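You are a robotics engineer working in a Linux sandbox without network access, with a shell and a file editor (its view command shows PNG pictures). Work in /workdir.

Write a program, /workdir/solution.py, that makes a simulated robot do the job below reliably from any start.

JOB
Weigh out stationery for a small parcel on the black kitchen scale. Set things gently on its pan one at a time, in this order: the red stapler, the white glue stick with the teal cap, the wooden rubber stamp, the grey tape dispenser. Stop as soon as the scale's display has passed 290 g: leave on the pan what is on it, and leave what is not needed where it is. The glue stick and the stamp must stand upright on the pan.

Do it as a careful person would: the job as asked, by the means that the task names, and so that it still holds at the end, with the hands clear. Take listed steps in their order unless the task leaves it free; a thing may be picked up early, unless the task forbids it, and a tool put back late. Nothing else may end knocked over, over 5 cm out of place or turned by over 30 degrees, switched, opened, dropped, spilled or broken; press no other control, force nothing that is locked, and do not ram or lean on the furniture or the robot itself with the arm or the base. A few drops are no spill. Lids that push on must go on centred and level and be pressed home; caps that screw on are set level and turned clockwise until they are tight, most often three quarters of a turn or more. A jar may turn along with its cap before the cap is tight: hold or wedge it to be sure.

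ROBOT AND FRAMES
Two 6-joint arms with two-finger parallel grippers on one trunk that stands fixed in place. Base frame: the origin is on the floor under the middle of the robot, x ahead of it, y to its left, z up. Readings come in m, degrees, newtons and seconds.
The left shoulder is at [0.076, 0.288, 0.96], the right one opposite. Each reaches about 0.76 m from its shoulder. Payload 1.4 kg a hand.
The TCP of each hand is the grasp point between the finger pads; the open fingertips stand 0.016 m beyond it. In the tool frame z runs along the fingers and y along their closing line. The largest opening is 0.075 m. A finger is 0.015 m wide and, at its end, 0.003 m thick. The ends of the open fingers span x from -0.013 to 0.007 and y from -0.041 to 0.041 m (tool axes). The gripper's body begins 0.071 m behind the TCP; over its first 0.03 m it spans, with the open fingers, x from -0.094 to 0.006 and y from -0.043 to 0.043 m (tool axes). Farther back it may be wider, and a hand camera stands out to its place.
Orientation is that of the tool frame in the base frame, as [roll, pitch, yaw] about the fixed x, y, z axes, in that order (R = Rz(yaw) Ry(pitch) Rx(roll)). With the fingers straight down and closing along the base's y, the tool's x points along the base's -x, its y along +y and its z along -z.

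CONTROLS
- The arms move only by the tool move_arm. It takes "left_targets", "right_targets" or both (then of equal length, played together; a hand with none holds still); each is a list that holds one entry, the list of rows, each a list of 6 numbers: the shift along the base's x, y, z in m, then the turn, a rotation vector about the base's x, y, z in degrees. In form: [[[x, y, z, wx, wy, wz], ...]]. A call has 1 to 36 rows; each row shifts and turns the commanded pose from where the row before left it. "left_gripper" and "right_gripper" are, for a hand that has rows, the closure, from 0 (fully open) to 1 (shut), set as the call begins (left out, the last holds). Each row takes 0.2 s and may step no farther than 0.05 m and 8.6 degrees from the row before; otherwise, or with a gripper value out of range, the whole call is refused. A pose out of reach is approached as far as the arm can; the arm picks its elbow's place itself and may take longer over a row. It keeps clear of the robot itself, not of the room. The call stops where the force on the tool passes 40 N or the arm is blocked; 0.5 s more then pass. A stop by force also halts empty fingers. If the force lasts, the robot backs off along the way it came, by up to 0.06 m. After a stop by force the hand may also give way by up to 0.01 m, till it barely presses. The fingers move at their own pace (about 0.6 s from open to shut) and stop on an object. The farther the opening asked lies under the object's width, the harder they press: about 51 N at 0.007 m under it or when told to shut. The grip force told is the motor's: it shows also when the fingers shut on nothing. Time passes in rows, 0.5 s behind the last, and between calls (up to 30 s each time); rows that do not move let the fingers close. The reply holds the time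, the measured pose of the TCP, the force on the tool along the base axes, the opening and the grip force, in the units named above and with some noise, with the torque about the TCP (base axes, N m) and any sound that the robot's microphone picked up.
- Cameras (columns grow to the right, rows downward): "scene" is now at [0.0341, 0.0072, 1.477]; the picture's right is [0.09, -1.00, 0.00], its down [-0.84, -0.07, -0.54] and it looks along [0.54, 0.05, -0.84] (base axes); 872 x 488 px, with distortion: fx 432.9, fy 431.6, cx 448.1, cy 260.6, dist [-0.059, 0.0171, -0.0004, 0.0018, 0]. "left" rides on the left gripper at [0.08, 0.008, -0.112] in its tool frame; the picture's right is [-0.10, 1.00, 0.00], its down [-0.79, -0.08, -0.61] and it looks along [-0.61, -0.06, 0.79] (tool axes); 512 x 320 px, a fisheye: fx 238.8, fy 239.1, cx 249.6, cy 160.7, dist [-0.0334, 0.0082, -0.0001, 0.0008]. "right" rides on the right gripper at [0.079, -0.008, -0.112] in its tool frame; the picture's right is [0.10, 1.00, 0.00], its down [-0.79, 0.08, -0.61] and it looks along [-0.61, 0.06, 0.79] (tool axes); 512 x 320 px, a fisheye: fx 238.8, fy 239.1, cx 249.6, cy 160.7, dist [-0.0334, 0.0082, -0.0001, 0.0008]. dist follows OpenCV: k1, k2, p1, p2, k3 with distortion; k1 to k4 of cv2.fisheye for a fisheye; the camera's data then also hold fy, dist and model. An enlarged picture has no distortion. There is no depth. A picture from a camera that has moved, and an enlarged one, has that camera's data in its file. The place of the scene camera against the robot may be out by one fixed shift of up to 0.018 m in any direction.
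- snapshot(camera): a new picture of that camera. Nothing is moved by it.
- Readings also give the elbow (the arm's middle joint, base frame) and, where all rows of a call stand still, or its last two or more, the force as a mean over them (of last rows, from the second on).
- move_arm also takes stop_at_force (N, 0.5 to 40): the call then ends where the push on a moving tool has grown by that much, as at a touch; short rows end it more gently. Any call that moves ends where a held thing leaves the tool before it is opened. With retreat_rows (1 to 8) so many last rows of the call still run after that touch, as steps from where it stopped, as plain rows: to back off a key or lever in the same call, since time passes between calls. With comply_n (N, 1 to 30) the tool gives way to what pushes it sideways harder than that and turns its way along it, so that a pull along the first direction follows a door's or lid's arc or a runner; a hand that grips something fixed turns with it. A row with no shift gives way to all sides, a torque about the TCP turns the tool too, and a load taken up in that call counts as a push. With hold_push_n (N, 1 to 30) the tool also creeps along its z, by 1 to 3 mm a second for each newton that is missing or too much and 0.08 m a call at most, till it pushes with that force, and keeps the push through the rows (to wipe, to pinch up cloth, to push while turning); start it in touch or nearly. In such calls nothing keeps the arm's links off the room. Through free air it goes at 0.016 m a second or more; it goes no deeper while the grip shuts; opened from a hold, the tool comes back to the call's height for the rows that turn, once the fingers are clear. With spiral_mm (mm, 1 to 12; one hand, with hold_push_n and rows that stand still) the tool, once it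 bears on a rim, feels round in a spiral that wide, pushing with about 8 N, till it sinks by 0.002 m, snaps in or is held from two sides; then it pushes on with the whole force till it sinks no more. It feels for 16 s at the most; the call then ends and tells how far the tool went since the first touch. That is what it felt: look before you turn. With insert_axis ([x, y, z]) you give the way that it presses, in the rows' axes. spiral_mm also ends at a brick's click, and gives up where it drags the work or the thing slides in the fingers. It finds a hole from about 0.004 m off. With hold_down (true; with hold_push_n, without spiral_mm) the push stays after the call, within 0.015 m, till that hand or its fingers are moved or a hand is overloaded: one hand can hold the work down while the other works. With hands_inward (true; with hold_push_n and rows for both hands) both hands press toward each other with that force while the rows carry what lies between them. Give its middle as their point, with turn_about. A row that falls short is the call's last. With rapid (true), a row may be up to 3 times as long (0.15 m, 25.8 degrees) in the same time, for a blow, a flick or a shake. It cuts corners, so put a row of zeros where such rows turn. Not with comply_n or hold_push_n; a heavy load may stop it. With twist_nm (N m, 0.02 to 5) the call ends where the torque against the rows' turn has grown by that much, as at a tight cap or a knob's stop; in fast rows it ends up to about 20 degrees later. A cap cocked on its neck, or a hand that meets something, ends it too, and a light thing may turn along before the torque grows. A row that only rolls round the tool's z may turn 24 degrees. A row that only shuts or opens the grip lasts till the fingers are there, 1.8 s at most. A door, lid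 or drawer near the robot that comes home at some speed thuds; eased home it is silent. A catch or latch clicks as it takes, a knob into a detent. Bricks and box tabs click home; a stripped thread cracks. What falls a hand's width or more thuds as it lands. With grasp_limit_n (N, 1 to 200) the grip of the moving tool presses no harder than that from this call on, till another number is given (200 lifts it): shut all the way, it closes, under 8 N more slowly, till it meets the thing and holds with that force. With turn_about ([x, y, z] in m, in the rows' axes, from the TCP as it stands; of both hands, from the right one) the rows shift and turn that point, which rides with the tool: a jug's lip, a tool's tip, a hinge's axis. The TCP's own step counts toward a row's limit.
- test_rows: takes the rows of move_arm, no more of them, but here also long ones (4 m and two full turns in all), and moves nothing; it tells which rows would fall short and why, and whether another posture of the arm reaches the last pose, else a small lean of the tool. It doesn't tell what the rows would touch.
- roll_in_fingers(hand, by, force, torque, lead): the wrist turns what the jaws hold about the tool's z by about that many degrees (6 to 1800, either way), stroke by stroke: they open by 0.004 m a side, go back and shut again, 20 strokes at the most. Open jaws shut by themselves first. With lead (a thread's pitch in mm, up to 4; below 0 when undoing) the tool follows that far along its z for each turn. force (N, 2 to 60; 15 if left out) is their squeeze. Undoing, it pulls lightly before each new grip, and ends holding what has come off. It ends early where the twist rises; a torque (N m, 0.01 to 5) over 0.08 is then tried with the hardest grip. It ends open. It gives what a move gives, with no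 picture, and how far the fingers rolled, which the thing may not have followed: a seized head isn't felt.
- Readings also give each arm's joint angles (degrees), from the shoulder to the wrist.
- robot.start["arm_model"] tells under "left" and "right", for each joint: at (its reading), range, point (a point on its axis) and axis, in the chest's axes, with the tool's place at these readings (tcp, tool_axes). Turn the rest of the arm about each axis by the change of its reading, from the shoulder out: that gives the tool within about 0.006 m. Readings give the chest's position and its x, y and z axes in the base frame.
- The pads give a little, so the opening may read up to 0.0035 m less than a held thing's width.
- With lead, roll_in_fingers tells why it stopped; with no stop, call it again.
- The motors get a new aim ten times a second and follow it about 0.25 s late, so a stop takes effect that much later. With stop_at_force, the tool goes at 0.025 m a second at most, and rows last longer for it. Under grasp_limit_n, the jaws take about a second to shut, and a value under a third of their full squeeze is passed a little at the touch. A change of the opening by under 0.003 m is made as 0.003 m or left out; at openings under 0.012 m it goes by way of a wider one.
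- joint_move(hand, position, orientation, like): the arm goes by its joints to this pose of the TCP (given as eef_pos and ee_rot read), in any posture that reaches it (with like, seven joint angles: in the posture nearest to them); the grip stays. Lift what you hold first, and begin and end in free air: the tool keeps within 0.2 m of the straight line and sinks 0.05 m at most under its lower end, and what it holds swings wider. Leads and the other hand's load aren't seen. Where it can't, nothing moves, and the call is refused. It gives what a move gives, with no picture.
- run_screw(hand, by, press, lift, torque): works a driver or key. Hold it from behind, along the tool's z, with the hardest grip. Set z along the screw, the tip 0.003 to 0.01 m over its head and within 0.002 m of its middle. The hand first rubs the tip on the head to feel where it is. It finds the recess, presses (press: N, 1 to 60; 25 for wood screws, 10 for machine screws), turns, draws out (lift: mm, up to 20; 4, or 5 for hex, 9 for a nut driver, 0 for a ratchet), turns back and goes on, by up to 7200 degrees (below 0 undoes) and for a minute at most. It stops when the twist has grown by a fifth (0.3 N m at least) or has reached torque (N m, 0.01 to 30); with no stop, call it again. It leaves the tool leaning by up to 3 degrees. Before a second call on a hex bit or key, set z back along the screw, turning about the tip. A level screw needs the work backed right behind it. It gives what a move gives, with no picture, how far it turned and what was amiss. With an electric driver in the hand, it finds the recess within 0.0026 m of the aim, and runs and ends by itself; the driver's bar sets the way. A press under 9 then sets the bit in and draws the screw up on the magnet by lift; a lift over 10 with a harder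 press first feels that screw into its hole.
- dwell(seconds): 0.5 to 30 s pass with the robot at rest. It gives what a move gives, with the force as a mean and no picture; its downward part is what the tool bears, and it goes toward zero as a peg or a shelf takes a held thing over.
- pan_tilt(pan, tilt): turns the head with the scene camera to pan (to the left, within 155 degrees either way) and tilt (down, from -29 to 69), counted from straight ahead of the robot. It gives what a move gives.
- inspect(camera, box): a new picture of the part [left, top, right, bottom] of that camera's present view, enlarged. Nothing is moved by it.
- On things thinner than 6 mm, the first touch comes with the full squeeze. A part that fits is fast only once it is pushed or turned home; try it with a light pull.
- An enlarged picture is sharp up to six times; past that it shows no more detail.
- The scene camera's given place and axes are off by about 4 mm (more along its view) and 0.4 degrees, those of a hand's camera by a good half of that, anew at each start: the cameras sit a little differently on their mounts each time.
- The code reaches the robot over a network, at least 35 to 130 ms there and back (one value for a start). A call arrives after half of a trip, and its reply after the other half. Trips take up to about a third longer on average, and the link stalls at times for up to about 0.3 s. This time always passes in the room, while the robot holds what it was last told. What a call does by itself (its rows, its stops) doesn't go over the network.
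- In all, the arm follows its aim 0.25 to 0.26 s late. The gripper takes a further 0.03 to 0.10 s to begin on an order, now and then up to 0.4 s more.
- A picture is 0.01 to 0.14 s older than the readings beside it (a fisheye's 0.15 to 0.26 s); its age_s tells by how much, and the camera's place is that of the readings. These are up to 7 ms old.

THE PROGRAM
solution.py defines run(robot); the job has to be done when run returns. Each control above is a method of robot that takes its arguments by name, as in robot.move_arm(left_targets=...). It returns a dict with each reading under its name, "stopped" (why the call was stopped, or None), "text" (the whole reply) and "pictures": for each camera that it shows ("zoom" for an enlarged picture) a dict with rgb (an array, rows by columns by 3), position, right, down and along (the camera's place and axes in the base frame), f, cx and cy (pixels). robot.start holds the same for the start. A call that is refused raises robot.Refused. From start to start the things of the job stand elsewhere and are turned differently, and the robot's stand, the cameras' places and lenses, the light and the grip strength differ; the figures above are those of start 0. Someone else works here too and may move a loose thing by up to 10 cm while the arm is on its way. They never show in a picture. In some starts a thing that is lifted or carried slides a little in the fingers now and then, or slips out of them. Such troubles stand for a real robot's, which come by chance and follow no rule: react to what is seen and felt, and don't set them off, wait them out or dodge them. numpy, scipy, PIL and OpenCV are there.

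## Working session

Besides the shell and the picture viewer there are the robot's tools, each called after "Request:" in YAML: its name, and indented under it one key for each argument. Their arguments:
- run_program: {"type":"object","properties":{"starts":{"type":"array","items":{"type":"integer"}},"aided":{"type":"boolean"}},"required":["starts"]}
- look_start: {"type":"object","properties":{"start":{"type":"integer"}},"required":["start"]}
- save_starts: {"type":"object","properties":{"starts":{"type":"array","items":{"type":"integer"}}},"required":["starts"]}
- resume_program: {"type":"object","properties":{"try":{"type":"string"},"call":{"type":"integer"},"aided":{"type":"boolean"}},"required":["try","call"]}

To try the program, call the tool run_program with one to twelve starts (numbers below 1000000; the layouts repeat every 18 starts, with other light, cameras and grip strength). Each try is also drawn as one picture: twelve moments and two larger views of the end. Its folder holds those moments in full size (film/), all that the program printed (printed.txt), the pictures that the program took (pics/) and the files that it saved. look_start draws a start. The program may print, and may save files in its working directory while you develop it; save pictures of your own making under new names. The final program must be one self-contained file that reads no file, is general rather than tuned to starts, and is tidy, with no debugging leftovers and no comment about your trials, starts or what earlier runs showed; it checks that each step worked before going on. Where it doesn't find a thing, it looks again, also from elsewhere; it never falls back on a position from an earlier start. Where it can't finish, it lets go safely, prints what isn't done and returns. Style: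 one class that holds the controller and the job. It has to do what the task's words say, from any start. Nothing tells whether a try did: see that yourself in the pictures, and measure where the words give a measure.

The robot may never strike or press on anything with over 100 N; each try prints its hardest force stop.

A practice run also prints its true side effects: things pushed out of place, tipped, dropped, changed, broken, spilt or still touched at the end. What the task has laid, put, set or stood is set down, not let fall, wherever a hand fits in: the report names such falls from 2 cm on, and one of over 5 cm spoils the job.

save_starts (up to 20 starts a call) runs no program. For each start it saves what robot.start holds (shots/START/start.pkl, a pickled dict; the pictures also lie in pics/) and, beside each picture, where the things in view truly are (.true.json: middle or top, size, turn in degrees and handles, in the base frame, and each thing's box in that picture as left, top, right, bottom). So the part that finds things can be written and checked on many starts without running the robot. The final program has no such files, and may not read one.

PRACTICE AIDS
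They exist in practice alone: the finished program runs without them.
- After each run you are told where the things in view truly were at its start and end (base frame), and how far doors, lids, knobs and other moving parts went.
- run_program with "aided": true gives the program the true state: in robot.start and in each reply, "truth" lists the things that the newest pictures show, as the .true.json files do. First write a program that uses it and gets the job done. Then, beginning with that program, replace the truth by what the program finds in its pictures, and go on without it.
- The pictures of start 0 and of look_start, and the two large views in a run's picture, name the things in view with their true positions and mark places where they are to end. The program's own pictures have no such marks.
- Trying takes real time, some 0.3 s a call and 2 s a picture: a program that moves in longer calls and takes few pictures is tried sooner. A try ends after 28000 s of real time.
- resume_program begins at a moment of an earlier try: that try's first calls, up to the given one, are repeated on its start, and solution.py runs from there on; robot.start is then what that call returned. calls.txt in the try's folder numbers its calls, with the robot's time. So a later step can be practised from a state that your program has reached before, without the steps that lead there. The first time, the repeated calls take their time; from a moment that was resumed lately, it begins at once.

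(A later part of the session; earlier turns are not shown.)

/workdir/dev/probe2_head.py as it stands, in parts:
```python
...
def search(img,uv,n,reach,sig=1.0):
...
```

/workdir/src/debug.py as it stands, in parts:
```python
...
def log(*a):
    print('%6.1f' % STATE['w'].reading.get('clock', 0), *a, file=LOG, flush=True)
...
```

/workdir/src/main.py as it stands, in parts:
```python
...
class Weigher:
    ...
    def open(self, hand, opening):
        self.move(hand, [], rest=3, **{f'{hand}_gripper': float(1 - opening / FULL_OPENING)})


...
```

Request:
run_program:
  starts: [2161,2165,2170,2174,2178,2181,2189,2194,2197,2206,2215,2226]
  aided: true

```text
start 2161: the program ran to its end; ended at 196 s after 148 calls; force stops 0; side effects: none; picture: runs/028_start2161/film.png
truly, at the start (base frame, m): stapler middle [0.494, -0.314, 0.756], turned 156.0 degrees; kitchen scale pan top [0.578, -0.142, 0.758], turned -90.0 degrees; glue stick middle [0.414, -0.073, 0.788], turned 101.0 degrees; rubber stamp middle [0.376, 0.014, 0.779], turned -141.0 degrees; tape dispenser middle [0.427, -0.428, 0.776], turned 165.0 degrees; brown paper bag middle [0.43, -0.725, 0.885]; kitchen scale tare button middle [0.474, -0.197, 0.759], slid to -0.0 (shut 0.0, open 0.002); kitchen scale middle [0.56, -0.142, 0.749], turned -90.0 degrees; stapler arm middle [0.493, -0.314, 0.781], turned to -0.0 degrees (shut 0.0, open 9.0)
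truly, at the end (base frame, m): stapler middle [0.581, -0.182, 0.774], turned 180.0 degrees; kitchen scale pan top [0.578, -0.142, 0.758], turned -90.0 degrees; glue stick middle [0.414, -0.073, 0.788], turned 101.0 degrees; rubber stamp middle [0.376, 0.014, 0.779], turned -141.0 degrees; tape dispenser middle [0.427, -0.428, 0.776], turned 165.0 degrees; kitchen scale tare button middle [0.474, -0.197, 0.759], slid to -0.0 (shut 0.0, open 0.002); brown paper bag middle [0.43, -0.725, 0.885]
truly, parts that move: kitchen scale tare button slides from 0 (shut) to 2 (open) mm: -0 at the start, -0 to -0 on the way, -0 at the end; stapler arm turns from 0 (shut) to 9 (open) degrees: -0 at the start, -0 to 9 on the way, -0 at the end; button of the front black pen slides from 0 (shut) to 6 (open) mm: -0 at the start, -0 to -0 on the way, -0 at the end; button of the side black pen slides from 0 (shut) to 6 (open) mm: -0 at the start, -0 to -0 on the way, -0 at the end
staged [['drop', 'stapler', 0.011], ['stop', 'glue stick']]
The display reads 0 g.
Starting over: staged slip.
The display reads 230 g.

start 2165: the program ran to its end; ended at 226 s after 216 calls; force stops 0; side effects: letter scale was pushed out of place; picture: runs/028_start2165/film.png
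truly, at the start (base frame, m): stapler middle [0.507, -0.261, 0.756], turned -110.0 degrees; kitchen scale pan top [0.601, -0.05, 0.758], turned -90.0 degrees; glue stick middle [0.371, 0.041, 0.788], turned -1.0 degrees; rubber stamp middle [0.36, 0.174, 0.779], turned -133.0 degrees; tape dispenser middle [0.503, -0.465, 0.776], turned 174.0 degrees; brown paper bag middle [0.38, -0.725, 0.885]; kitchen scale tare button middle [0.497, -0.105, 0.759], slid to -0.0 (shut 0.0, open 0.002); stapler arm middle [0.506, -0.262, 0.781], turned to -0.0 degrees (shut 0.0, open 9.0); kitchen scale middle [0.583, -0.05, 0.749], turned -90.0 degrees
truly, at the end (base frame, m): stapler middle [0.476, -0.043, 0.774], turned 117.0 degrees; kitchen scale pan top [0.505, -0.016, 0.758], turned -142.0 degrees; glue stick middle [0.36, 0.048, 0.788], turned 0.0 degrees; rubber stamp middle [0.36, 0.174, 0.779], turned -133.0 degrees; tape dispenser middle [0.503, -0.465, 0.776], turned 174.0 degrees; brown paper bag middle [0.38, -0.725, 0.885]
truly, parts that move: kitchen scale tare button slides from 0 (shut) to 2 (open) mm: -0 at the start, -0 to -0 on the way, -0 at the end; stapler arm turns from 0 (shut) to 9 (open) degrees: -0 at the start, -0 to 0.1 on the way, -0 at the end; button of the front black pen slides from 0 (shut) to 6 (open) mm: -0 at the start, -0 to -0 on the way, -0 at the end; button of the side black pen slides from 0 (shut) to 6 (open) mm: -0 at the start, -0 to -0 on the way, -0 at the end
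staged [['drop', 'stapler', 0.011], ['stop', 'glue stick']]
The display reads 0 g.
Starting over: staged slip.
The display reads 230 g.

start 2170: the program ran to its end; ended at 213 s after 160 calls; force stops 0; side effects: none; picture: runs/028_start2170/film.png
truly, at the start (base frame, m): stapler middle [0.44, -0.281, 0.756], turned 82.0 degrees; kitchen scale pan top [0.519, -0.05, 0.758], turned -90.0 degrees; glue stick middle [0.304, 0.059, 0.788], turned 124.0 degrees; rubber stamp middle [0.271, 0.272, 0.779], turned 72.0 degrees; tape dispenser middle [0.449, -0.479, 0.776], turned 135.0 degrees; brown paper bag middle [0.33, -0.725, 0.885]; kitchen scale tare button middle [0.415, -0.105, 0.759], slid to -0.0 (shut 0.0, open 0.002); kitchen scale middle [0.501, -0.05, 0.749], turned -90.0 degrees; stapler arm middle [0.44, -0.28, 0.781], turned to -0.0 degrees (shut 0.0, open 9.0)
truly, at the end (base frame, m): stapler middle [0.517, -0.089, 0.774], turned 0.0 degrees; kitchen scale pan top [0.519, -0.05, 0.758], turned -90.0 degrees; glue stick middle [0.304, 0.059, 0.788], turned 124.0 degrees; rubber stamp middle [0.271, 0.272, 0.779], turned 72.0 degrees; tape dispenser middle [0.449, -0.479, 0.776], turned 135.0 degrees; brown paper bag middle [0.33, -0.725, 0.885]; kitchen scale tare button middle [0.415, -0.105, 0.759], slid to -0.0 (shut 0.0, open 0.002)
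truly, parts that move: kitchen scale tare button slides from 0 (shut) to 2 (open) mm: -0 at the start, -0 to -0 on the way, -0 at the end; stapler arm turns from 0 (shut) to 9 (open) degrees: -0 at the start, -0 to 9 on the way, -0 at the end; button of the front black pen slides from 0 (shut) to 6 (open) mm: -0 at the start, -0 to -0 on the way, -0 at the end; button of the side black pen slides from 0 (shut) to 6 (open) mm: -0 at the start, -0 to -0 on the way, -0 at the end; button of the rear black pen slides from 0 (shut) to 6 (open) mm: -0 at the start, -0 to -0 on the way, -0 at the end
staged [['drop', 'stapler', 0.011], ['stop', 'glue stick']]
The display reads 0 g.
Starting over: staged slip.
Starting over: the stapler is not in the fingers.
The display reads 230 g.

start 2174: the program ran to its end; ended at 186 s after 143 calls; force stops 0; side effects: none; picture: runs/028_start2174/film.png
truly, at the start (base frame, m): stapler middle [0.56, -0.205, 0.756], turned -117.0 degrees; kitchen scale pan top [0.531, 0.0, 0.758], turned -90.0 degrees; glue stick middle [0.428, 0.118, 0.788], turned -144.0 degrees; rubber stamp middle [0.433, 0.241, 0.779], turned -171.0 degrees; tape dispenser middle [0.575, -0.389, 0.776], turned 4.0 degrees; brown paper bag middle [0.43, -0.675, 0.885]; kitchen scale tare button middle [0.427, -0.055, 0.759], slid to -0.0 (shut 0.0, open 0.002); kitchen scale middle [0.513, 0.0, 0.749], turned -90.0 degrees; stapler arm middle [0.559, -0.206, 0.781], turned to -0.0 degrees (shut 0.0, open 9.0)
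truly, at the end (base frame, m): stapler middle [0.533, -0.04, 0.774], turned -180.0 degrees; kitchen scale pan top [0.531, 0.0, 0.758], turned -90.0 degrees; glue stick middle [0.428, 0.118, 0.788], turned -144.0 degrees; rubber stamp middle [0.433, 0.241, 0.779], turned -171.0 degrees; tape dispenser middle [0.575, -0.389, 0.776], turned 4.0 degrees; brown paper bag middle [0.43, -0.675, 0.885]
truly, parts that move: kitchen scale tare button slides from 0 (shut) to 2 (open) mm: -0 at the start, -0 to -0 on the way, -0 at the end; stapler arm turns from 0 (shut) to 9 (open) degrees: -0 at the start, -0 to 9 on the way, -0 at the end; button of the front black pen slides from 0 (shut) to 6 (open) mm: -0 at the start, -0 to -0 on the way, -0 at the end; button of the side black pen slides from 0 (shut) to 6 (open) mm: -0 at the start, -0 to -0 on the way, -0 at the end
staged [['drop', 'stapler', 0.011], ['stop', 'glue stick']]
The display reads 0 g.
Starting over: staged slip.
The display reads 230 g.

start 2178: the program ran to its end; ended at 187 s after 141 calls; force stops 0; side effects: none; picture: runs/028_start2178/film.png
truly, at the start (base frame, m): stapler middle [0.566, -0.288, 0.756], turned 133.0 degrees; kitchen scale pan top [0.615, -0.05, 0.758], turned -90.0 degrees; glue stick middle [0.38, 0.021, 0.788], turned -139.0 degrees; rubber stamp middle [0.517, 0.152, 0.779], turned 133.0 degrees; tape dispenser middle [0.602, -0.423, 0.776], turned -161.0 degrees; brown paper bag middle [0.43, -0.725, 0.885]; kitchen scale tare button middle [0.511, -0.105, 0.759], slid to -0.0 (shut 0.0, open 0.002); kitchen scale middle [0.597, -0.05, 0.749], turned -90.0 degrees; stapler arm middle [0.565, -0.287, 0.781], turned to -0.0 degrees (shut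 0.0, open 9.0)
truly, at the end (base frame, m): stapler middle [0.616, -0.088, 0.774], turned -170.0 degrees; kitchen scale pan top [0.615, -0.05, 0.758], turned -90.0 degrees; glue stick middle [0.38, 0.021, 0.788], turned -139.0 degrees; rubber stamp middle [0.517, 0.152, 0.779], turned 133.0 degrees; tape dispenser middle [0.602, -0.423, 0.776], turned -161.0 degrees; brown paper bag middle [0.43, -0.725, 0.885]
truly, parts that move: kitchen scale tare button slides from 0 (shut) to 2 (open) mm: -0 at the start, -0 to -0 on the way, -0 at the end; stapler arm turns from 0 (shut) to 9 (open) degrees: -0 at the start, -0 to 9 on the way, -0 at the end; button of the front black pen slides from 0 (shut) to 6 (open) mm: -0 at the start, -0 to -0 on the way, -0 at the end; button of the side black pen slides from 0 (shut) to 6 (open) mm: -0 at the start, -0 to -0 on the way, -0 at the end
staged [['drop', 'stapler', 0.002], ['stop', 'glue stick']]
The display reads 0 g.
Starting over: staged slip.
The display reads 230 g.

start 2181: the program ran to its end; ended at 142 s after 110 calls; force stops 0; side effects: none; picture: runs/028_start2181/film.png
truly, at the start (base frame, m): stapler middle [0.55, -0.232, 0.756], turned -136.0 degrees; kitchen scale pan top [0.528, -0.064, 0.758], turned -90.0 degrees; glue stick middle [0.421, 0.152, 0.788], turned 113.0 degrees; rubber stamp middle [0.371, 0.286, 0.779], turned -117.0 degrees; tape dispenser middle [0.474, -0.378, 0.776], turned -170.0 degrees; brown paper bag middle [0.38, -0.675, 0.885]; kitchen scale tare button middle [0.424, -0.119, 0.759], slid to -0.0 (shut 0.0, open 0.002); kitchen scale middle [0.51, -0.064, 0.749], turned -90.0 degrees; stapler arm middle [0.549, -0.233, 0.781], turned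 to -0.0 degrees (shut 0.0, open 9.0)
truly, at the end (base frame, m): stapler middle [0.53, -0.106, 0.774], turned 180.0 degrees; kitchen scale pan top [0.528, -0.064, 0.758], turned -90.0 degrees; glue stick middle [0.421, 0.152, 0.788], turned 113.0 degrees; rubber stamp middle [0.371, 0.286, 0.779], turned -117.0 degrees; tape dispenser middle [0.474, -0.378, 0.776], turned -170.0 degrees; brown paper bag middle [0.38, -0.675, 0.885]; kitchen scale tare button middle [0.424, -0.119, 0.759], slid to -0.0 (shut 0.0, open 0.002)
truly, parts that move: kitchen scale tare button slides from 0 (shut) to 2 (open) mm: -0 at the start, -0 to -0 on the way, -0 at the end; stapler arm turns from 0 (shut) to 9 (open) degrees: -0 at the start, -0 to 0.3 on the way, -0 at the end; button of the rear black pen slides from 0 (shut) to 6 (open) mm: -0 at the start, -0 to -0 on the way, -0 at the end; button of the front black pen slides from 0 (shut) to 6 (open) mm: -0 at the start, -0 to -0 on the way, -0 at the end
staged [['drop', 'stapler', 0.002], ['stop', 'glue stick']]
The display reads 0 g.
Starting over: staged slip.
The display reads 230 g.

start 2189: the program ran to its end; ended at 225 s after 170 calls; force stops 0; side effects: none; picture: runs/028_start2189/film.png
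truly, at the start (base frame, m): stapler middle [0.466, -0.284, 0.756], turned -128.0 degrees; kitchen scale pan top [0.527, -0.05, 0.758], turned -90.0 degrees; glue stick middle [0.341, 0.007, 0.788], turned 144.0 degrees; rubber stamp middle [0.355, 0.161, 0.779], turned 91.0 degrees; tape dispenser middle [0.361, -0.472, 0.776], turned 63.0 degrees; brown paper bag middle [0.33, -0.725, 0.885]; kitchen scale tare button middle [0.423, -0.105, 0.759], slid to -0.0 (shut 0.0, open 0.002); kitchen scale middle [0.509, -0.05, 0.749], turned -90.0 degrees; stapler arm middle [0.465, -0.285, 0.781], turned to -0.0 degrees (shut 0.0, open 9.0)
truly, at the end (base frame, m): stapler middle [0.529, -0.089, 0.774], turned -180.0 degrees; kitchen scale pan top [0.527, -0.05, 0.758], turned -90.0 degrees; glue stick middle [0.341, 0.007, 0.788], turned 144.0 degrees; rubber stamp middle [0.355, 0.161, 0.779], turned 91.0 degrees; tape dispenser middle [0.361, -0.472, 0.776], turned 63.0 degrees; brown paper bag middle [0.33, -0.725, 0.885]; kitchen scale tare button middle [0.423, -0.105, 0.759], slid to -0.0 (shut 0.0, open 0.002)
truly, parts that move: kitchen scale tare button slides from 0 (shut) to 2 (open) mm: -0 at the start, -0 to -0 on the way, -0 at the end; stapler arm turns from 0 (shut) to 9 (open) degrees: -0 at the start, -0 to 9 on the way, -0 at the end; button of the front black pen slides from 0 (shut) to 6 (open) mm: -0 at the start, -0 to -0 on the way, -0 at the end; button of the side black pen slides from 0 (shut) to 6 (open) mm: -0 at the start, -0 to -0 on the way, -0 at the end; button of the rear black pen slides from 0 (shut) to 6 (open) mm: -0 at the start, -0 to -0 on the way, -0 at the end
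staged [['drop', 'stapler', 0.002], ['stop', 'glue stick']]
The display reads 0 g.
Starting over: staged slip.
Starting over: the stapler is not in the fingers.
The display reads 230 g.

start 2194: the program ran to its end; ended at 201 s after 148 calls; force stops 0; side effects: none; picture: runs/028_start2194/film.png
truly, at the start (base frame, m): stapler middle [0.569, -0.251, 0.756], turned 169.0 degrees; kitchen scale pan top [0.635, -0.05, 0.758], turned -90.0 degrees; glue stick middle [0.405, 0.097, 0.788], turned 71.0 degrees; rubber stamp middle [0.394, 0.277, 0.779], turned -179.0 degrees; tape dispenser middle [0.589, -0.44, 0.776], turned 5.0 degrees; brown paper bag middle [0.43, -0.725, 0.885]; kitchen scale tare button middle [0.531, -0.105, 0.759], slid to -0.0 (shut 0.0, open 0.002); kitchen scale middle [0.617, -0.05, 0.749], turned -90.0 degrees; stapler arm middle [0.568, -0.251, 0.781], turned to -0.0 degrees (shut 0.0, open 9.0)
truly, at the end (base frame, m): stapler middle [0.638, -0.088, 0.774], turned -170.0 degrees; kitchen scale pan top [0.635, -0.05, 0.758], turned -90.0 degrees; glue stick middle [0.405, 0.097, 0.788], turned 71.0 degrees; rubber stamp middle [0.394, 0.277, 0.779], turned -179.0 degrees; tape dispenser middle [0.589, -0.44, 0.776], turned 5.0 degrees; brown paper bag middle [0.43, -0.725, 0.885]
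truly, parts that move: kitchen scale tare button slides from 0 (shut) to 2 (open) mm: -0 at the start, -0 to -0 on the way, -0 at the end; stapler arm turns from 0 (shut) to 9 (open) degrees: -0 at the start, -0 to 9 on the way, -0 at the end; button of the front black pen slides from 0 (shut) to 6 (open) mm: -0 at the start, -0 to -0 on the way, -0 at the end; button of the side black pen slides from 0 (shut) to 6 (open) mm: -0 at the start, -0 to -0 on the way, -0 at the end
staged [['drop', 'stapler', 0.002], ['stop', 'glue stick']]
The display reads 0 g.
Starting over: staged slip.
The display reads 230 g.

start 2197: the program ran to its end; ended at 388 s after 306 calls; force stops 0; side effects: none; picture: runs/028_start2197/film.png
truly, at the start (base frame, m): stapler middle [0.494, -0.314, 0.756], turned 156.0 degrees; kitchen scale pan top [0.578, -0.142, 0.758], turned -90.0 degrees; glue stick middle [0.414, -0.073, 0.788], turned 101.0 degrees; rubber stamp middle [0.376, 0.014, 0.779], turned -141.0 degrees; tape dispenser middle [0.427, -0.428, 0.776], turned 165.0 degrees; brown paper bag middle [0.43, -0.725, 0.885]; stapler arm middle [0.493, -0.314, 0.781], turned to -0.0 degrees (shut 0.0, open 9.0); kitchen scale tare button middle [0.474, -0.197, 0.759], slid to -0.0 (shut 0.0, open 0.002); kitchen scale middle [0.56, -0.142, 0.749], turned -90.0 degrees
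truly, at the end (base frame, m): stapler middle [0.582, -0.183, 0.774], turned -179.0 degrees; kitchen scale pan top [0.58, -0.143, 0.758], turned -90.0 degrees; glue stick middle [0.579, -0.125, 0.806], turned -117.0 degrees; rubber stamp middle [0.531, -0.104, 0.797], turned -91.0 degrees; tape dispenser middle [0.427, -0.428, 0.776], turned 165.0 degrees; brown paper bag middle [0.43, -0.725, 0.885]; kitchen scale tare button middle [0.476, -0.199, 0.759], slid to -0.0 (shut 0.0, open 0.002)
truly, parts that move: stapler arm turns from 0 (shut) to 9 (open) degrees: -0 at the start, -0 to 0.1 on the way, -0 at the end; kitchen scale tare button slides from 0 (shut) to 2 (open) mm: -0 at the start, -0 to -0 on the way, -0 at the end; button of the front black pen slides from 0 (shut) to 6 (open) mm: -0 at the start, -0 to -0 on the way, -0 at the end; button of the side black pen slides from 0 (shut) to 6 (open) mm: -0 at the start, -0 to -0 on the way, -0 at the end; button of the rear black pen slides from 0 (shut) to 6 (open) mm: -0 at the start, -0 to -0 on the way, -0 at the end
staged [['drop', 'stapler', -0.012], ['drop', 'glue stick', 0.0], ['drop', 'rubber stamp', 0.0]]
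The display reads 0 g.
Starting over: staged slip.
The display reads 230 g.
Starting over: staged slip.
The display reads 270 g.
Starting over: staged slip.
The display reads 315 g.

start 2206: the program ran to its end; ended at 318 s after 250 calls; force stops 0; side effects: none; picture: runs/028_start2206/film.png
truly, at the start (base frame, m): stapler middle [0.44, -0.281, 0.756], turned 82.0 degrees; kitchen scale pan top [0.519, -0.05, 0.758], turned -90.0 degrees; glue stick middle [0.304, 0.059, 0.788], turned 124.0 degrees; rubber stamp middle [0.271, 0.272, 0.779], turned 72.0 degrees; tape dispenser middle [0.449, -0.479, 0.776], turned 135.0 degrees; brown paper bag middle [0.33, -0.725, 0.885]; stapler arm middle [0.44, -0.28, 0.781], turned to -0.0 degrees (shut 0.0, open 9.0); kitchen scale tare button middle [0.415, -0.105, 0.759], slid to -0.0 (shut 0.0, open 0.002); kitchen scale middle [0.501, -0.05, 0.749], turned -90.0 degrees
truly, at the end (base frame, m): stapler middle [0.518, -0.089, 0.774], turned 0.0 degrees; kitchen scale pan top [0.519, -0.05, 0.758], turned -90.0 degrees; glue stick middle [0.526, -0.01, 0.806], turned -114.0 degrees; rubber stamp middle [0.469, -0.013, 0.797], turned -90.0 degrees; tape dispenser middle [0.449, -0.479, 0.776], turned 135.0 degrees; brown paper bag middle [0.33, -0.725, 0.885]; kitchen scale tare button middle [0.415, -0.105, 0.759], slid to -0.0 (shut 0.0, open 0.002)
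truly, parts that move: stapler arm turns from 0 (shut) to 9 (open) degrees: -0 at the start, -0 to 0.6 on the way, -0 at the end; kitchen scale tare button slides from 0 (shut) to 2 (open) mm: -0 at the start, -0 to -0 on the way, -0 at the end; button of the front black pen slides from 0 (shut) to 6 (open) mm: -0 at the start, -0 to -0 on the way, -0 at the end; button of the side black pen slides from 0 (shut) to 6 (open) mm: -0 at the start, -0 to -0 on the way, -0 at the end; button of the rear black pen slides from 0 (shut) to 6 (open) mm: -0 at the start, -0 to -0 on the way, -0 at the end
staged [['drop', 'stapler', -0.012], ['drop', 'glue stick', 0.0], ['drop', 'rubber stamp', 0.0]]
The display reads 0 g.
Starting over: staged slip.
The display reads 230 g.
Starting over: staged slip.
The display reads 270 g.
Starting over: staged slip.
The display reads 315 g.

start 2215: the program ran to its end; ended at 142 s after 101 calls; force stops 0; side effects: none; picture: runs/028_start2215/film.png
truly, at the start (base frame, m): stapler middle [0.494, -0.314, 0.756], turned 156.0 degrees; kitchen scale pan top [0.578, -0.142, 0.758], turned -90.0 degrees; glue stick middle [0.414, -0.073, 0.788], turned 101.0 degrees; rubber stamp middle [0.376, 0.014, 0.779], turned -141.0 degrees; tape dispenser middle [0.427, -0.428, 0.776], turned 165.0 degrees; brown paper bag middle [0.43, -0.725, 0.885]; kitchen scale tare button middle [0.474, -0.197, 0.759], slid to -0.0 (shut 0.0, open 0.002); stapler arm middle [0.493, -0.314, 0.781], turned to -0.0 degrees (shut 0.0, open 9.0); kitchen scale middle [0.56, -0.142, 0.749], turned -90.0 degrees
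truly, at the end (base frame, m): stapler middle [0.579, -0.181, 0.774], turned -180.0 degrees; kitchen scale pan top [0.578, -0.142, 0.758], turned -90.0 degrees; glue stick middle [0.414, -0.073, 0.788], turned 101.0 degrees; rubber stamp middle [0.376, 0.014, 0.779], turned -141.0 degrees; tape dispenser middle [0.427, -0.428, 0.776], turned 165.0 degrees; kitchen scale tare button middle [0.474, -0.197, 0.759], slid to -0.0 (shut 0.0, open 0.002); brown paper bag middle [0.43, -0.725, 0.885]
truly, parts that move: kitchen scale tare button slides from 0 (shut) to 2 (open) mm: -0 at the start, -0 to -0 on the way, -0 at the end; stapler arm turns from 0 (shut) to 9 (open) degrees: -0 at the start, -0 to 0.2 on the way, -0 at the end; button of the front black pen slides from 0 (shut) to 6 (open) mm: -0 at the start, -0 to -0 on the way, -0 at the end; button of the side black pen slides from 0 (shut) to 6 (open) mm: -0 at the start, -0 to -0 on the way, -0 at the end
staged [['drop', 'stapler', 0.018], ['stop', 'glue stick']]
The display reads 0 g.
Starting over: staged slip.
The display reads 230 g.

start 2226: the program ran to its end; ended at 142 s after 106 calls; force stops 0; side effects: none; picture: runs/028_start2226/film.png
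truly, at the start (base frame, m): stapler middle [0.394, -0.258, 0.756], turned 155.0 degrees; kitchen scale pan top [0.464, -0.05, 0.758], turned -90.0 degrees; glue stick middle [0.314, 0.076, 0.788], turned 173.0 degrees; rubber stamp middle [0.349, 0.259, 0.779], turned 137.0 degrees; tape dispenser middle [0.417, -0.427, 0.776], turned 43.0 degrees; kitchen scale middle [0.446, -0.05, 0.749], turned -90.0 degrees; brown paper bag middle [0.38, -0.725, 0.885]; kitchen scale tare button middle [0.36, -0.105, 0.759], slid to -0.0 (shut 0.0, open 0.002); stapler arm middle [0.393, -0.257, 0.781], turned to -0.0 degrees (shut 0.0, open 9.0)
truly, at the end (base frame, m): stapler middle [0.466, -0.09, 0.774], turned -180.0 degrees; kitchen scale pan top [0.464, -0.05, 0.758], turned -90.0 degrees; glue stick middle [0.314, 0.076, 0.788], turned 173.0 degrees; rubber stamp middle [0.349, 0.259, 0.779], turned 137.0 degrees; tape dispenser middle [0.417, -0.427, 0.776], turned 43.0 degrees; brown paper bag middle [0.38, -0.725, 0.885]; kitchen scale tare button middle [0.36, -0.105, 0.759], slid to -0.0 (shut 0.0, open 0.002)
truly, parts that move: kitchen scale tare button slides from 0 (shut) to 2 (open) mm: -0 at the start, -0 to -0 on the way, -0 at the end; stapler arm turns from 0 (shut) to 9 (open) degrees: -0 at the start, -0 to 0.1 on the way, -0 at the end; button of the front black pen slides from 0 (shut) to 6 (open) mm: -0 at the start, -0 to -0 on the way, -0 at the end; button of the side black pen slides from 0 (shut) to 6 (open) mm: -0 at the start, -0 to -0 on the way, -0 at the end
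staged [['drop', 'stapler', 0.018], ['stop', 'glue stick']]
The display reads 0 g.
Starting over: the stapler is not in the fingers.
The display reads 230 g.
```

```bash
cd /workdir && grep -v "fit #\|sight\|display\|test_rows" runs/028_start2165/log.txt | sed -n '/TAKE stapler/,$p' | cut -c1-190 | head -120
```

```text
  63.8 TAKE stapler
  63.8 MAKE_SURE_OF stapler
  63.8 PLAN stapler right (0.513 -0.262 0.753 yaw -110 lean 0.4) heading 70 tilt 30 0.1s
  69.2    move right 9 [ 514. -263.  929.] miss [1.0 -1.5 -0.0 | -0.2 0.2 -0.1] w 75.1 f 0 F [-0.6, -0.6, 1.4]
  69.2 CLOSE_IN right stapler
  70.6    move right 0 [ 514. -263.  929.] miss [1.0 -1.3 -0.0 | -0.2 0.2 -0.1] w 75.1 f 0 F [-3.4, 0.1, 0.0]
  70.6   spot (0.515 -0.261 0.752 yaw -110 lean 0.5) vs truth [ 0.4 -1.4] yaw 0 tilt 0
  72.5    move right 1 [ 515. -261.  843.] miss [-0.5 -0.7 -0.9 | 0.0 0.3 0.0] w 75.1 f 0 F [0.0, -0.6, 2.0]
  72.5   spot (0.518 -0.261 0.751 yaw -110 lean 0.1) vs truth [ 2.9 -1.8] yaw 0 tilt 0
  74.0    move right 1 [ 517. -261.  793.] miss [-0.5 -0.0 0.2 | -0.2 -0.1 0.0] w 75.1 f 0 F [0.3, -0.7, 1.6]
  74.0   spot (0.520 -0.261 0.751 yaw -110 lean 0.5) vs truth [ 4.7 -2.2] yaw 0 tilt 0
  76.2    move right 0 [ 518. -261.  792.] miss [0.2 0.2 -0.7 | 0.0 -0.5 0.0] w 35.4 f 54 F [-0.8, -0.9, 1.9]
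  76.2 DELIVER
  77.4    move right 1 [ 508. -261.  798.] miss [-9.9 -0.1 -12.0 | 0.1 2.7 -0.2] w 35.4 f 54 F [0.7, -0.1, -4.7]
  78.5    move right 1 [ 519. -261.  810.] miss [1.1 -0.1 -0.0 | 0.0 0.1 0.2] w 35.4 f 54 F [-0.7, -0.1, -4.0]
  78.5   carry (0.520 -0.259 0.768 yaw -109 lean 3.1) vs truth [ 3.6 -2.2] yaw 1 tilt 3 -> scale (0.018 -0.040 0.018 yaw 180 lean 0.0) 19 top 38
  78.5 STAGED ['drop', 'stapler', 0.011]
  84.6    move right 24 [ 571. -156.  827.] miss [-9.5 -13.0 -6.6 | -3.8 2.6 -0.8] w 34.8 f 54 F [-5.8, -4.7, -1.7]
  86.1    move right 0 [ 580. -148.  835.] miss [0.1 -4.9 1.5 | -2.3 0.7 -0.1] w 74.8 f 0 F [-2.0, -1.3, 0.1]
  86.1 !! deliver staged slip
  87.7    move right 1 [ 586. -141.  935.] miss [5.9 6.5 4.9 | 1.1 -1.7 0.2] w 74.8 f 0 F [-3.8, -0.5, -1.3]
  92.3    move right 9 [ 199. -390. 1004.] miss [-0.5 -0.3 3.6 | -0.1 -0.4 0.4] w 74.8 f 0 F [2.5, 1.1, 3.1]
  92.3 SURVEY
  92.3    recognise #62 stapler at [ 530. -185.  777.] m0.92 v1.00 s139 (0.565 -0.163 0.752 yaw -158 lean 0.3)
  92.3   find stapler vs truth [-2.3  0.5] yaw -1 tilt 0
  92.3 MAKE_SURE_OF scale
  92.3 MAKE_SURE_OF stapler
  92.3 TAKE stapler
  92.3 MAKE_SURE_OF stapler
  92.3 PLAN stapler right (0.565 -0.163 0.752 yaw -158 lean 0.3) heading 22 tilt 40 0.1s
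  99.1    move right 9 [ 563. -164.  925.] miss [-1.5 -0.9 -2.5 | -0.2 0.7 -0.2] w 74.8 f 0 F [-5.9, -1.3, -0.5]
  99.1 CLOSE_IN right stapler
 100.5    move right 0 [ 563. -164.  925.] miss [-1.5 -0.8 -2.5 | -0.2 0.7 -0.2] w 74.8 f 0 F [-4.2, -1.4, -0.1]
 100.5   spot (0.569 -0.159 0.750 yaw -157 lean 0.2) vs truth [1.5 3.8] yaw -0 tilt 0
 102.4    move right 1 [ 569. -160.  846.] miss [1.0 -0.4 3.9 | 0.3 -0.1 -0.1] w 74.8 f 0 F [0.7, -0.2, 2.4]
 103.4    move right 1 [ 569. -160.  842.] miss [0.4 -0.3 0.4 | 0.2 0.1 0.0] w 74.8 f 0 F [0.1, -0.2, 1.5]
 103.4   spot (0.571 -0.160 0.750 yaw -157 lean 0.5) vs truth [3.7 3.4] yaw -0 tilt 0
 104.9    move right 1 [ 571. -160.  791.] miss [-0.0 -0.2 -0.3 | -0.1 -0.1 0.1] w 74.8 f 0 F [-0.8, -0.8, 2.1]
 104.9   spot (0.572 -0.161 0.749 yaw -157 lean 0.7) vs truth [4.9 2.5] yaw -0 tilt 0
 107.0    move right 0 [ 571. -160.  791.] miss [0.6 -0.0 -0.2 | -0.2 -0.4 0.0] w 35.4 f 54 F [-0.2, -1.1, 3.0]
 107.0 DELIVER
 108.1    move right 1 [ 564. -162.  796.] miss [-7.3 -1.8 -13.6 | -0.4 1.9 -0.0] w 35.4 f 54 F [-0.3, -1.3, -4.7]
 109.3    move right 1 [ 564. -162.  799.] miss [-7.1 -1.7 -10.4 | -0.5 2.1 -0.0] w 35.4 f 54 F [-0.1, 0.0, -5.5]
 110.2    move right 1 [ 564. -162.  800.] miss [-6.9 -1.6 -9.7 | -0.6 1.9 0.0] w 35.4 f 54 F [3.6, -0.4, -5.9]
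 111.2    move right 1 [ 565. -163.  802.] miss [-5.9 -2.5 -7.1 | -0.4 1.7 -0.1] w 35.4 f 54 F [-2.1, -0.3, -6.3]
 111.2   carry (0.565 -0.163 0.760 yaw -157 lean 1.0) vs truth [6.7 2.6] yaw -0 tilt 2 -> scale (0.018 -0.040 0.018 yaw -170 lean 0.0) 10 top 38
 114.8    move right 10 [610. -97. 834.] miss [1.8 -8.6 0.7 | -3.0 -0.6 -0.2] w 35.4 f 54 F [-9.4, -5.6, -2.3]
 114.8    recognise #85 scale at [625. -10. 762.] m0.14 v0.93 s75 (0.614 0.009 0.753 yaw 17 lean 0.3)
 114.8    recognise #86 scale at [ 205. -210.  762.] m0.26 v0.99 s40 (0.186 -0.229 0.753 yaw 90 lean 0.1)
 114.8    recognise #87 scale at [205. 230. 762.] m0.63 v0.95 s35 (0.161 0.245 0.752 yaw 0 lean 0.1)
 114.8    recognise #88 scale at [655. 495. 762.] m0.18 v1.00 s26 (0.619 0.537 0.753 yaw -9 lean 0.1)
 114.8   find scale 
 114.8   carry (0.611 -0.099 0.791 yaw -170 lean 3.1) vs truth [ 449.2 -249.4] yaw -0 tilt 4 -> scale (0.448 -0.334 0.018 yaw -170 lean 0.0) 3 top 18
 118.2    move right 3 [609. -91. 815.] miss [1.1 -2.4 2.4 | -0.4 -0.2 -0.9] w 35.4 f 54 F [-0.1, -2.0, -1.5]
 118.2    recognise #92 scale at [205. 230. 761.] m0.62 v0.95 s35 (0.161 0.245 0.752 yaw 0 lean 0.1)
 118.2    recognise #93 scale at [ 205. -210.  761.] m0.26 v0.98 s40 (0.187 -0.229 0.752 yaw 90 lean 0.0)
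 118.2    recognise #94 scale at [625.  -5. 761.] m0.56 v0.78 s83 (0.613 0.000 0.752 yaw 5 lean 0.7)
 118.2    recognise #95 scale at [655. 495. 761.] m0.20 v1.00 s42 (0.744 0.634 0.753 yaw 180 lean 0.5)
 118.2   find scale 
 118.2   carry (0.610 -0.091 0.773 yaw -171 lean 0.6) vs truth [ 449.6 -239.7] yaw 0 tilt 1 -> scale (0.448 -0.334 0.018 yaw -170 lean 0.0) 3 top 18
 118.2 LOWER right
 121.1    move right 1 [610. -91. 817.] miss [1.8 -2.6 -1.4 | -0.1 -0.5 -0.7] w 35.4 f 54 F [-4.5, -4.0, -4.0]
 122.0    move right 1 [610. -90. 818.] miss [1.9 -1.7 -0.1 | -0.1 -0.3 -0.7] w 35.4 f 54 F [-4.1, -4.2, -5.1]
 122.8    move right 1 [610. -86. 818.] miss [1.7 2.4 1.7 | 0.7 -0.3 0.4] w 35.4 f 54 F [-5.1, -4.1, -2.9]
 123.5    move right 1 [610. -86. 818.] miss [1.4 2.2 2.2 | 0.7 -0.3 0.3] w 35.4 f 54 F [5.7, 1.1, -4.2]
 124.3    move right 1 [609. -86. 817.] miss [1.1 1.9 1.5 | 0.4 -0.3 0.2] w 35.4 f 54 F [-3.8, -3.2, -2.5]
 125.1    move right 1 [609. -86. 817.] miss [0.9 1.7 1.6 | 0.2 -0.3 0.1] w 35.4 f 54 F [0.9, -0.9, -0.8]
 125.8    move right 1 [609. -86. 816.] miss [0.8 1.6 1.5 | 0.2 -0.3 0.1] w 35.4 f 54 F [1.4, -0.6, -1.6]
 126.6    move right 1 [606. -87. 812.] miss [-2.2 0.7 -1.7 | 0.1 0.2 0.2] w 35.4 f 54 F [-6.2, -1.4, -1.5]
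 126.6 RELEASE right
 128.3    move right 0 [608. -85. 815.] miss [-0.3 2.6 0.8 | 0.5 -0.2 0.5] w 75.1 f 0 F [-0.6, -1.0, -1.0]
 130.1    move right 1 [617. -79. 943.] miss [9.5 6.0 15.7 | 1.2 -2.4 0.5] w 75.1 f 0 F [-1.4, -1.5, -2.4]
 135.0    move right 9 [ 198. -386. 1003.] miss [-1.4 3.7 3.2 | 0.0 -0.2 0.1] w 75.1 f 0 F [2.8, 0.0, 1.5]
 135.0 SURVEY
 135.0    recognise #110 stapler at [ 565. -105.  777.] m0.94 v1.00 s142 (0.603 -0.097 0.754 yaw -172 lean 0.3)
 135.0   find stapler vs truth [ 441.5 -240.6] yaw -0 tilt 0
 135.0 MAKE_SURE_OF scale
 135.0 MAKE_SURE_OF stapler
 135.0 TAKE stapler
 135.0 MAKE_SURE_OF stapler
 135.0 PLAN stapler right (0.603 -0.097 0.754 yaw -172 lean 0.3) heading 8 tilt 30 1.8s
 144.3    move right 9 [ 596. -100.  929.] miss [0.9 -0.2 1.4 | 0.4 -0.1 0.2] w 75.1 f 0 F [-2.7, -2.1, -0.8]
 144.3 CLOSE_IN right stapler
 144.3    recognise #130 scale at [205. 240. 761.] m0.63 v0.93 s35 (0.161 0.245 0.752 yaw 0 lean 0.1)
 144.3    recognise #131 scale at [ 205. -210.  761.] m0.26 v0.98 s40 (0.187 -0.230 0.753 yaw 90 lean 0.1)
 144.3    recognise #132 scale at [615.   5. 761.] m0.95 v0.84 s153 (0.605 0.004 0.752 yaw 5 lean 0.3)
 144.3   find scale 
 146.8    move right 0 [ 596. -100.  929.] miss [0.9 -0.2 1.3 | 0.4 -0.1 0.2] w 75.1 f 0 F [-3.2, -1.4, -0.8]
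 146.8   spot (0.606 -0.095 0.751 yaw -173 lean 0.4) vs truth [-0.8  1.9] yaw -1 tilt 0
 148.7    move right 1 [605. -96. 843.] miss [-0.8 -0.7 0.4 | -0.0 0.0 -0.2] w 75.1 f 0 F [0.8, -1.6, 1.7]
 148.7   spot (0.607 -0.095 0.751 yaw -173 lean 0.4) vs truth [0.4 2.3] yaw -1 tilt 0
 150.2    move right 1 [608. -94. 794.] miss [0.8 0.5 0.8 | -0.1 0.0 0.2] w 75.1 f 0 F [-1.7, -0.5, 1.4]
 150.2   spot (0.608 -0.094 0.751 yaw -173 lean 0.6) vs truth [1.2 2.9] yaw -1 tilt 0
 152.4    move right 0 [607. -94. 793.] miss [0.7 0.7 -0.2 | -0.1 0.0 0.2] w 35.4 f 54 F [-1.2, -0.6, 1.5]
 152.4 DELIVER
 153.6    move right 1 [603. -96. 796.] miss [-4.7 -1.7 -14.6 | -0.5 1.3 -0.0] w 35.4 f 54 F [-1.9, 0.3, -4.0]
 154.8    move right 1 [600. -97. 799.] miss [-7.6 -2.7 -12.1 | -0.8 2.1 -0.0] w 35.4 f 54 F [0.5, 0.6, -5.0]
 155.9    move right 1 [601. -97. 801.] miss [-6.4 -3.0 -9.9 | -0.6 1.8 0.0] w 35.4 f 54 F [2.0, 0.4, -6.1]
 156.9    move right 1 [602. -97. 802.] miss [-6.1 -2.6 -9.2 | -0.6 1.6 0.0] w 35.4 f 54 F [1.9, 0.3, -6.1]
 156.9   carry (0.605 -0.098 0.756 yaw -172 lean 1.4) vs truth [7.3 2.8] yaw -0 tilt 2 -> scale (-0.264 -0.079 0.000 yaw 175 lean 0.0) 24 top 38
 160.6    move right 10 [ 510. -103.  843.] miss [4.8 -4.4 9.8 | -1.0 -1.2 -0.9] w 35.4 f 54 F [4.6, -1.0, -5.2]
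 160.6    recognise #148 scale at [585. -10. 761.] m0.43 v0.84 s46 (0.567 -0.005 0.752 yaw -21 lean 0.1)
 160.6    recognise #149 scale at [205. 240. 761.] m0.63 v0.95 s35 (0.161 0.245 0.752 yaw 0 lean 0.1)
 160.6    recognise #150 scale at [ 645. -475.  761.] m0.00 v0.00 s0 (0.637 -0.469 0.752 yaw 0 lean 0.0)
 160.6    recognise #151 scale at [655. 495. 761.] m0.11 v1.00 s19 (0.727 0.513 0.753 yaw -85 lean 0.2)
 160.6   find scale 
 160.6   carry (0.511 -0.104 0.801 yaw -176 lean 1.3) vs truth [ 401.5 -237.4] yaw -0 tilt 2 -> scale (0.189 -0.345 0.000 yaw 180 lean 0.0) 16 top 18
 165.2    move right 10 [414. -99. 819.] miss [-0.4 2.2 7.0 | 0.2 -0.3 0.9] w 35.4 f 54 F [4.9, 1.1, -4.5]
 165.2    recognise #155 scale at [535. -25. 761.] m0.83 v0.73 s75 (0.510 -0.001 0.752 yaw -48 lean 0.9)
 165.2    recognise #156 scale at [655. 495. 761.] m0.20 v1.00 s42 (0.744 0.634 0.752 yaw 180 lean 0.6)
 165.2    recognise #157 scale at [ 440. -495.  761.] m0.41 v0.24 s15 (0.436 -0.639 0.752 yaw -103 lean 0.1)
 165.2    recognise #158 scale at [ 515. -490.  761.] m0.00 v0.00 s0 (0.467 -0.596 0.752 yaw -20 lean 0.0)
 165.2   find scale 
 165.2   carry (0.414 -0.099 0.778 yaw -178 lean 0.4) vs truth [4.8 7.2] yaw 0 tilt 1 -> scale (-0.033 -0.185 0.000 yaw -132 lean 0.0) 8 top 37
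 169.1    move right 8 [357. -95. 821.] miss [6.9 5.0 8.5 | 1.1 -2.0 0.2] w 35.4 f 54 F [5.5, 3.2, -6.3]
 169.1    recognise #162 scale at [515. -15. 761.] m0.96 v0.79 s118 (0.501 0.000 0.752 yaw -52 lean 0.3)
 169.1   find scale 
 169.1    recognise #163 glue stick at [390.  55. 794.] m0.91 v1.00 s102 (0.367 0.049 0.752 yaw 93 lean 0.6)
 169.1   find glue stick vs truth [-0.6 -0.5] yaw 93 tilt 0
 169.1   carry (0.357 -0.095 0.780 yaw -180 lean 2.5) vs truth [1.9 2.8] yaw 0 tilt 2 -> scale (-0.014 -0.181 -0.000 yaw -128 lean 0.0) 3 top 18
```

View /workdir/runs/028_start2165/film.png

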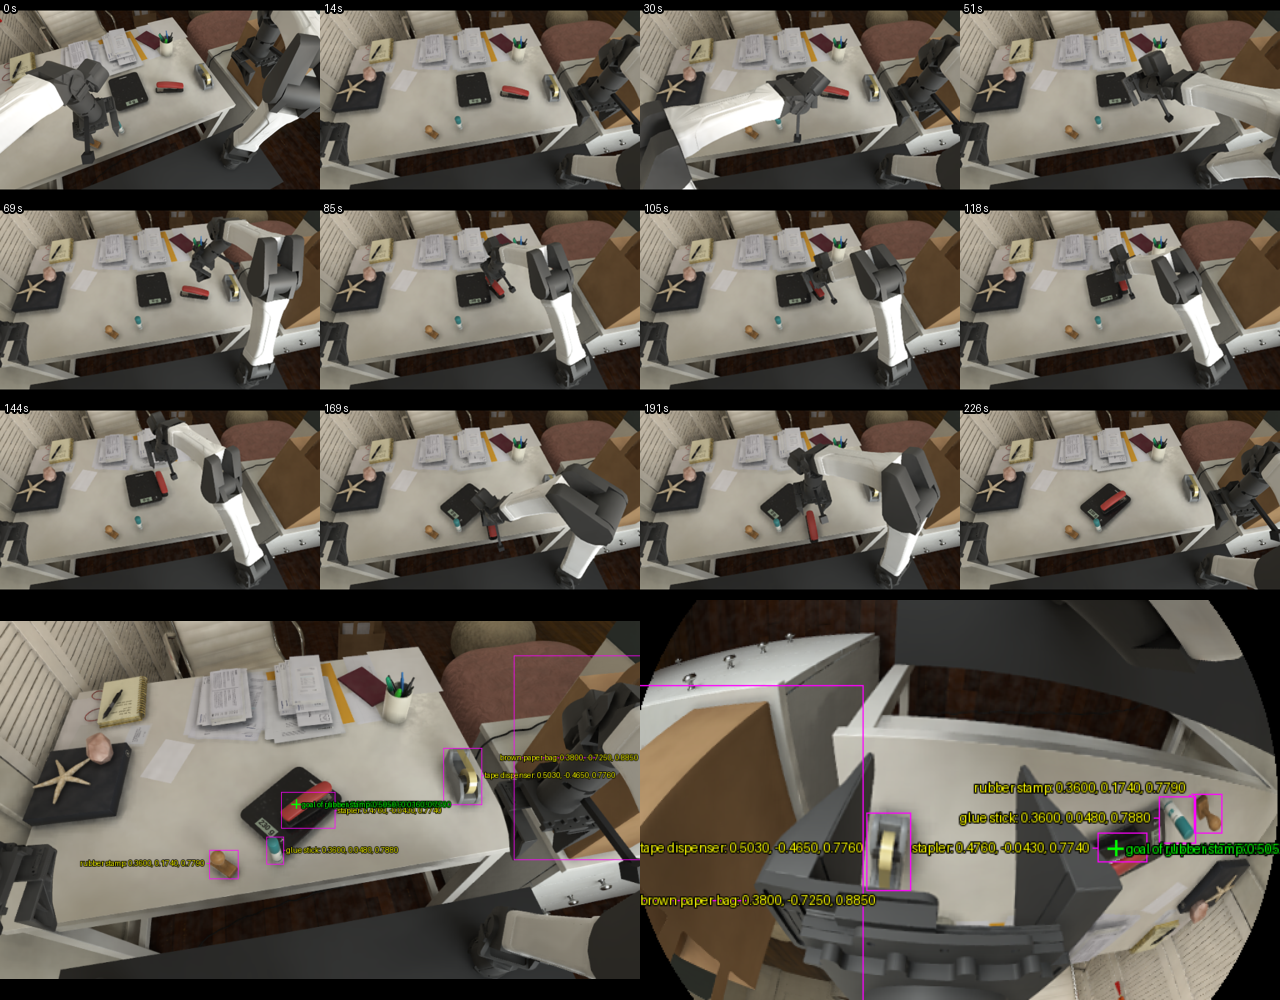

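```bash
cd /workdir && cat > /tmp/lifts.py <<'EOF'
import glob,re
import numpy as np
rows=[]
for f in sorted(glob.glob('runs/0[12]*/log.txt')):
    L=open(f).read().split('\n'); name=None
    for i,l in enumerate(L):
        if ' TAKE ' in l: name=l.split('TAKE ')[1]
        if l.endswith('DELIVER'):
            z=[];pos=None
            for m in L[i+1:]:
                if 'carry' in m or '!!' in m: break
                g=re.search(r'move (\w+) \d+ \[(.*?)\] miss \[(.*?)\|(.*?)\]',m)
                if g: z.append(float(g.group(3).split()[2])); pos=g.group(2); hand=g.group(1)
            if z: rows.append((f.split('/')[1],name,z,pos,hand))
for n in ('stapler','glue stick','rubber stamp','tape dispenser'):
    R=[r for r in rows if r[1]==n]
    if R: print(n,len(R),'first',np.percentile([r[2][0] for r in R],[0,10,50,90,100]),'last',np.percentile([r[2][-1] for r in R],[0,3,10,50,90,100]))
for r in rows:
    if r[2][-1]<-3.5: print(r)
EOF
python3 /tmp/lifts.py; sed -n 316,332p src/head.py
```

```text
stapler 183 first [-15.6  -14.4  -10.6   -5.64  -1.6 ] last [-9.2 -2.  -1.6 -0.6  0.5  3.5]
glue stick 64 first [-15.4   -6.45  -2.65  -0.36   0.9 ] last [-1.5  -1.4  -1.17 -0.2   0.8   1.7 ]
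rubber stamp 66 first [-14.3   -9.    -2.05   0.9    2.7 ] last [-1.9  -1.52 -1.25 -0.05  1.    2.8 ]
tape dispenser 11 first [-14.6 -14.2 -13.5 -13.1 -13.1] last [-3.2  -3.05 -2.7  -1.5  -0.6  -0.5 ]
('010_start16', 'stapler', [-13.7, -12.0, -7.0, -4.8], ' 555. -260.  804.', 'right')
('028_start2165', 'stapler', [-13.6, -10.4, -9.7, -7.1], ' 565. -163.  802.', 'right')
('028_start2165', 'stapler', [-14.6, -12.1, -9.9, -9.2], '602. -97. 802.', 'right')
def on_pan(name, T, slack):
    """Whether a thing at T, in the scale's frame, lies well on the pan."""
    shape, overhang = SHAPES[name], 0 if HANDLING[name]['stands'] else np.array([0.012, 0.006])
    centre, rim = (abs(apply(T, points)[..., :2] - PAN_MIDDLE) - slack for points in ([middle(shape)], lattice(shape)))
    return (centre < PAN_HALF - 0.012).all(axis=(-2, -1)) & (rim < PAN_HALF + overhang).all(axis=(-2, -1))


# --------------------------------------------------------------- the robot

HANDS = {'left': 1, 'right': -1}
FULL_OPENING = 0.075
BODY = [prism(slab(155, 450, 0, 865))] + [prism(lathe((60, 1000)) + [0.06, 0.3 * side, 0]) for side in (1, -1)]
HEAD_POSES = ((-10, 58), (25, 55), (-35, 55))
USUAL_DESK_HEIGHT = 0.75
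WORK_AREA = np.array([(0.2, -0.62), (0.74, 0.5)])
TRAVEL_HEIGHT = 0.16    # of the empty hand over the desk, clear of everything on it
CARRY_HEIGHT = 0.018    # of a carried thing over what it passes: low, should it slip out
```

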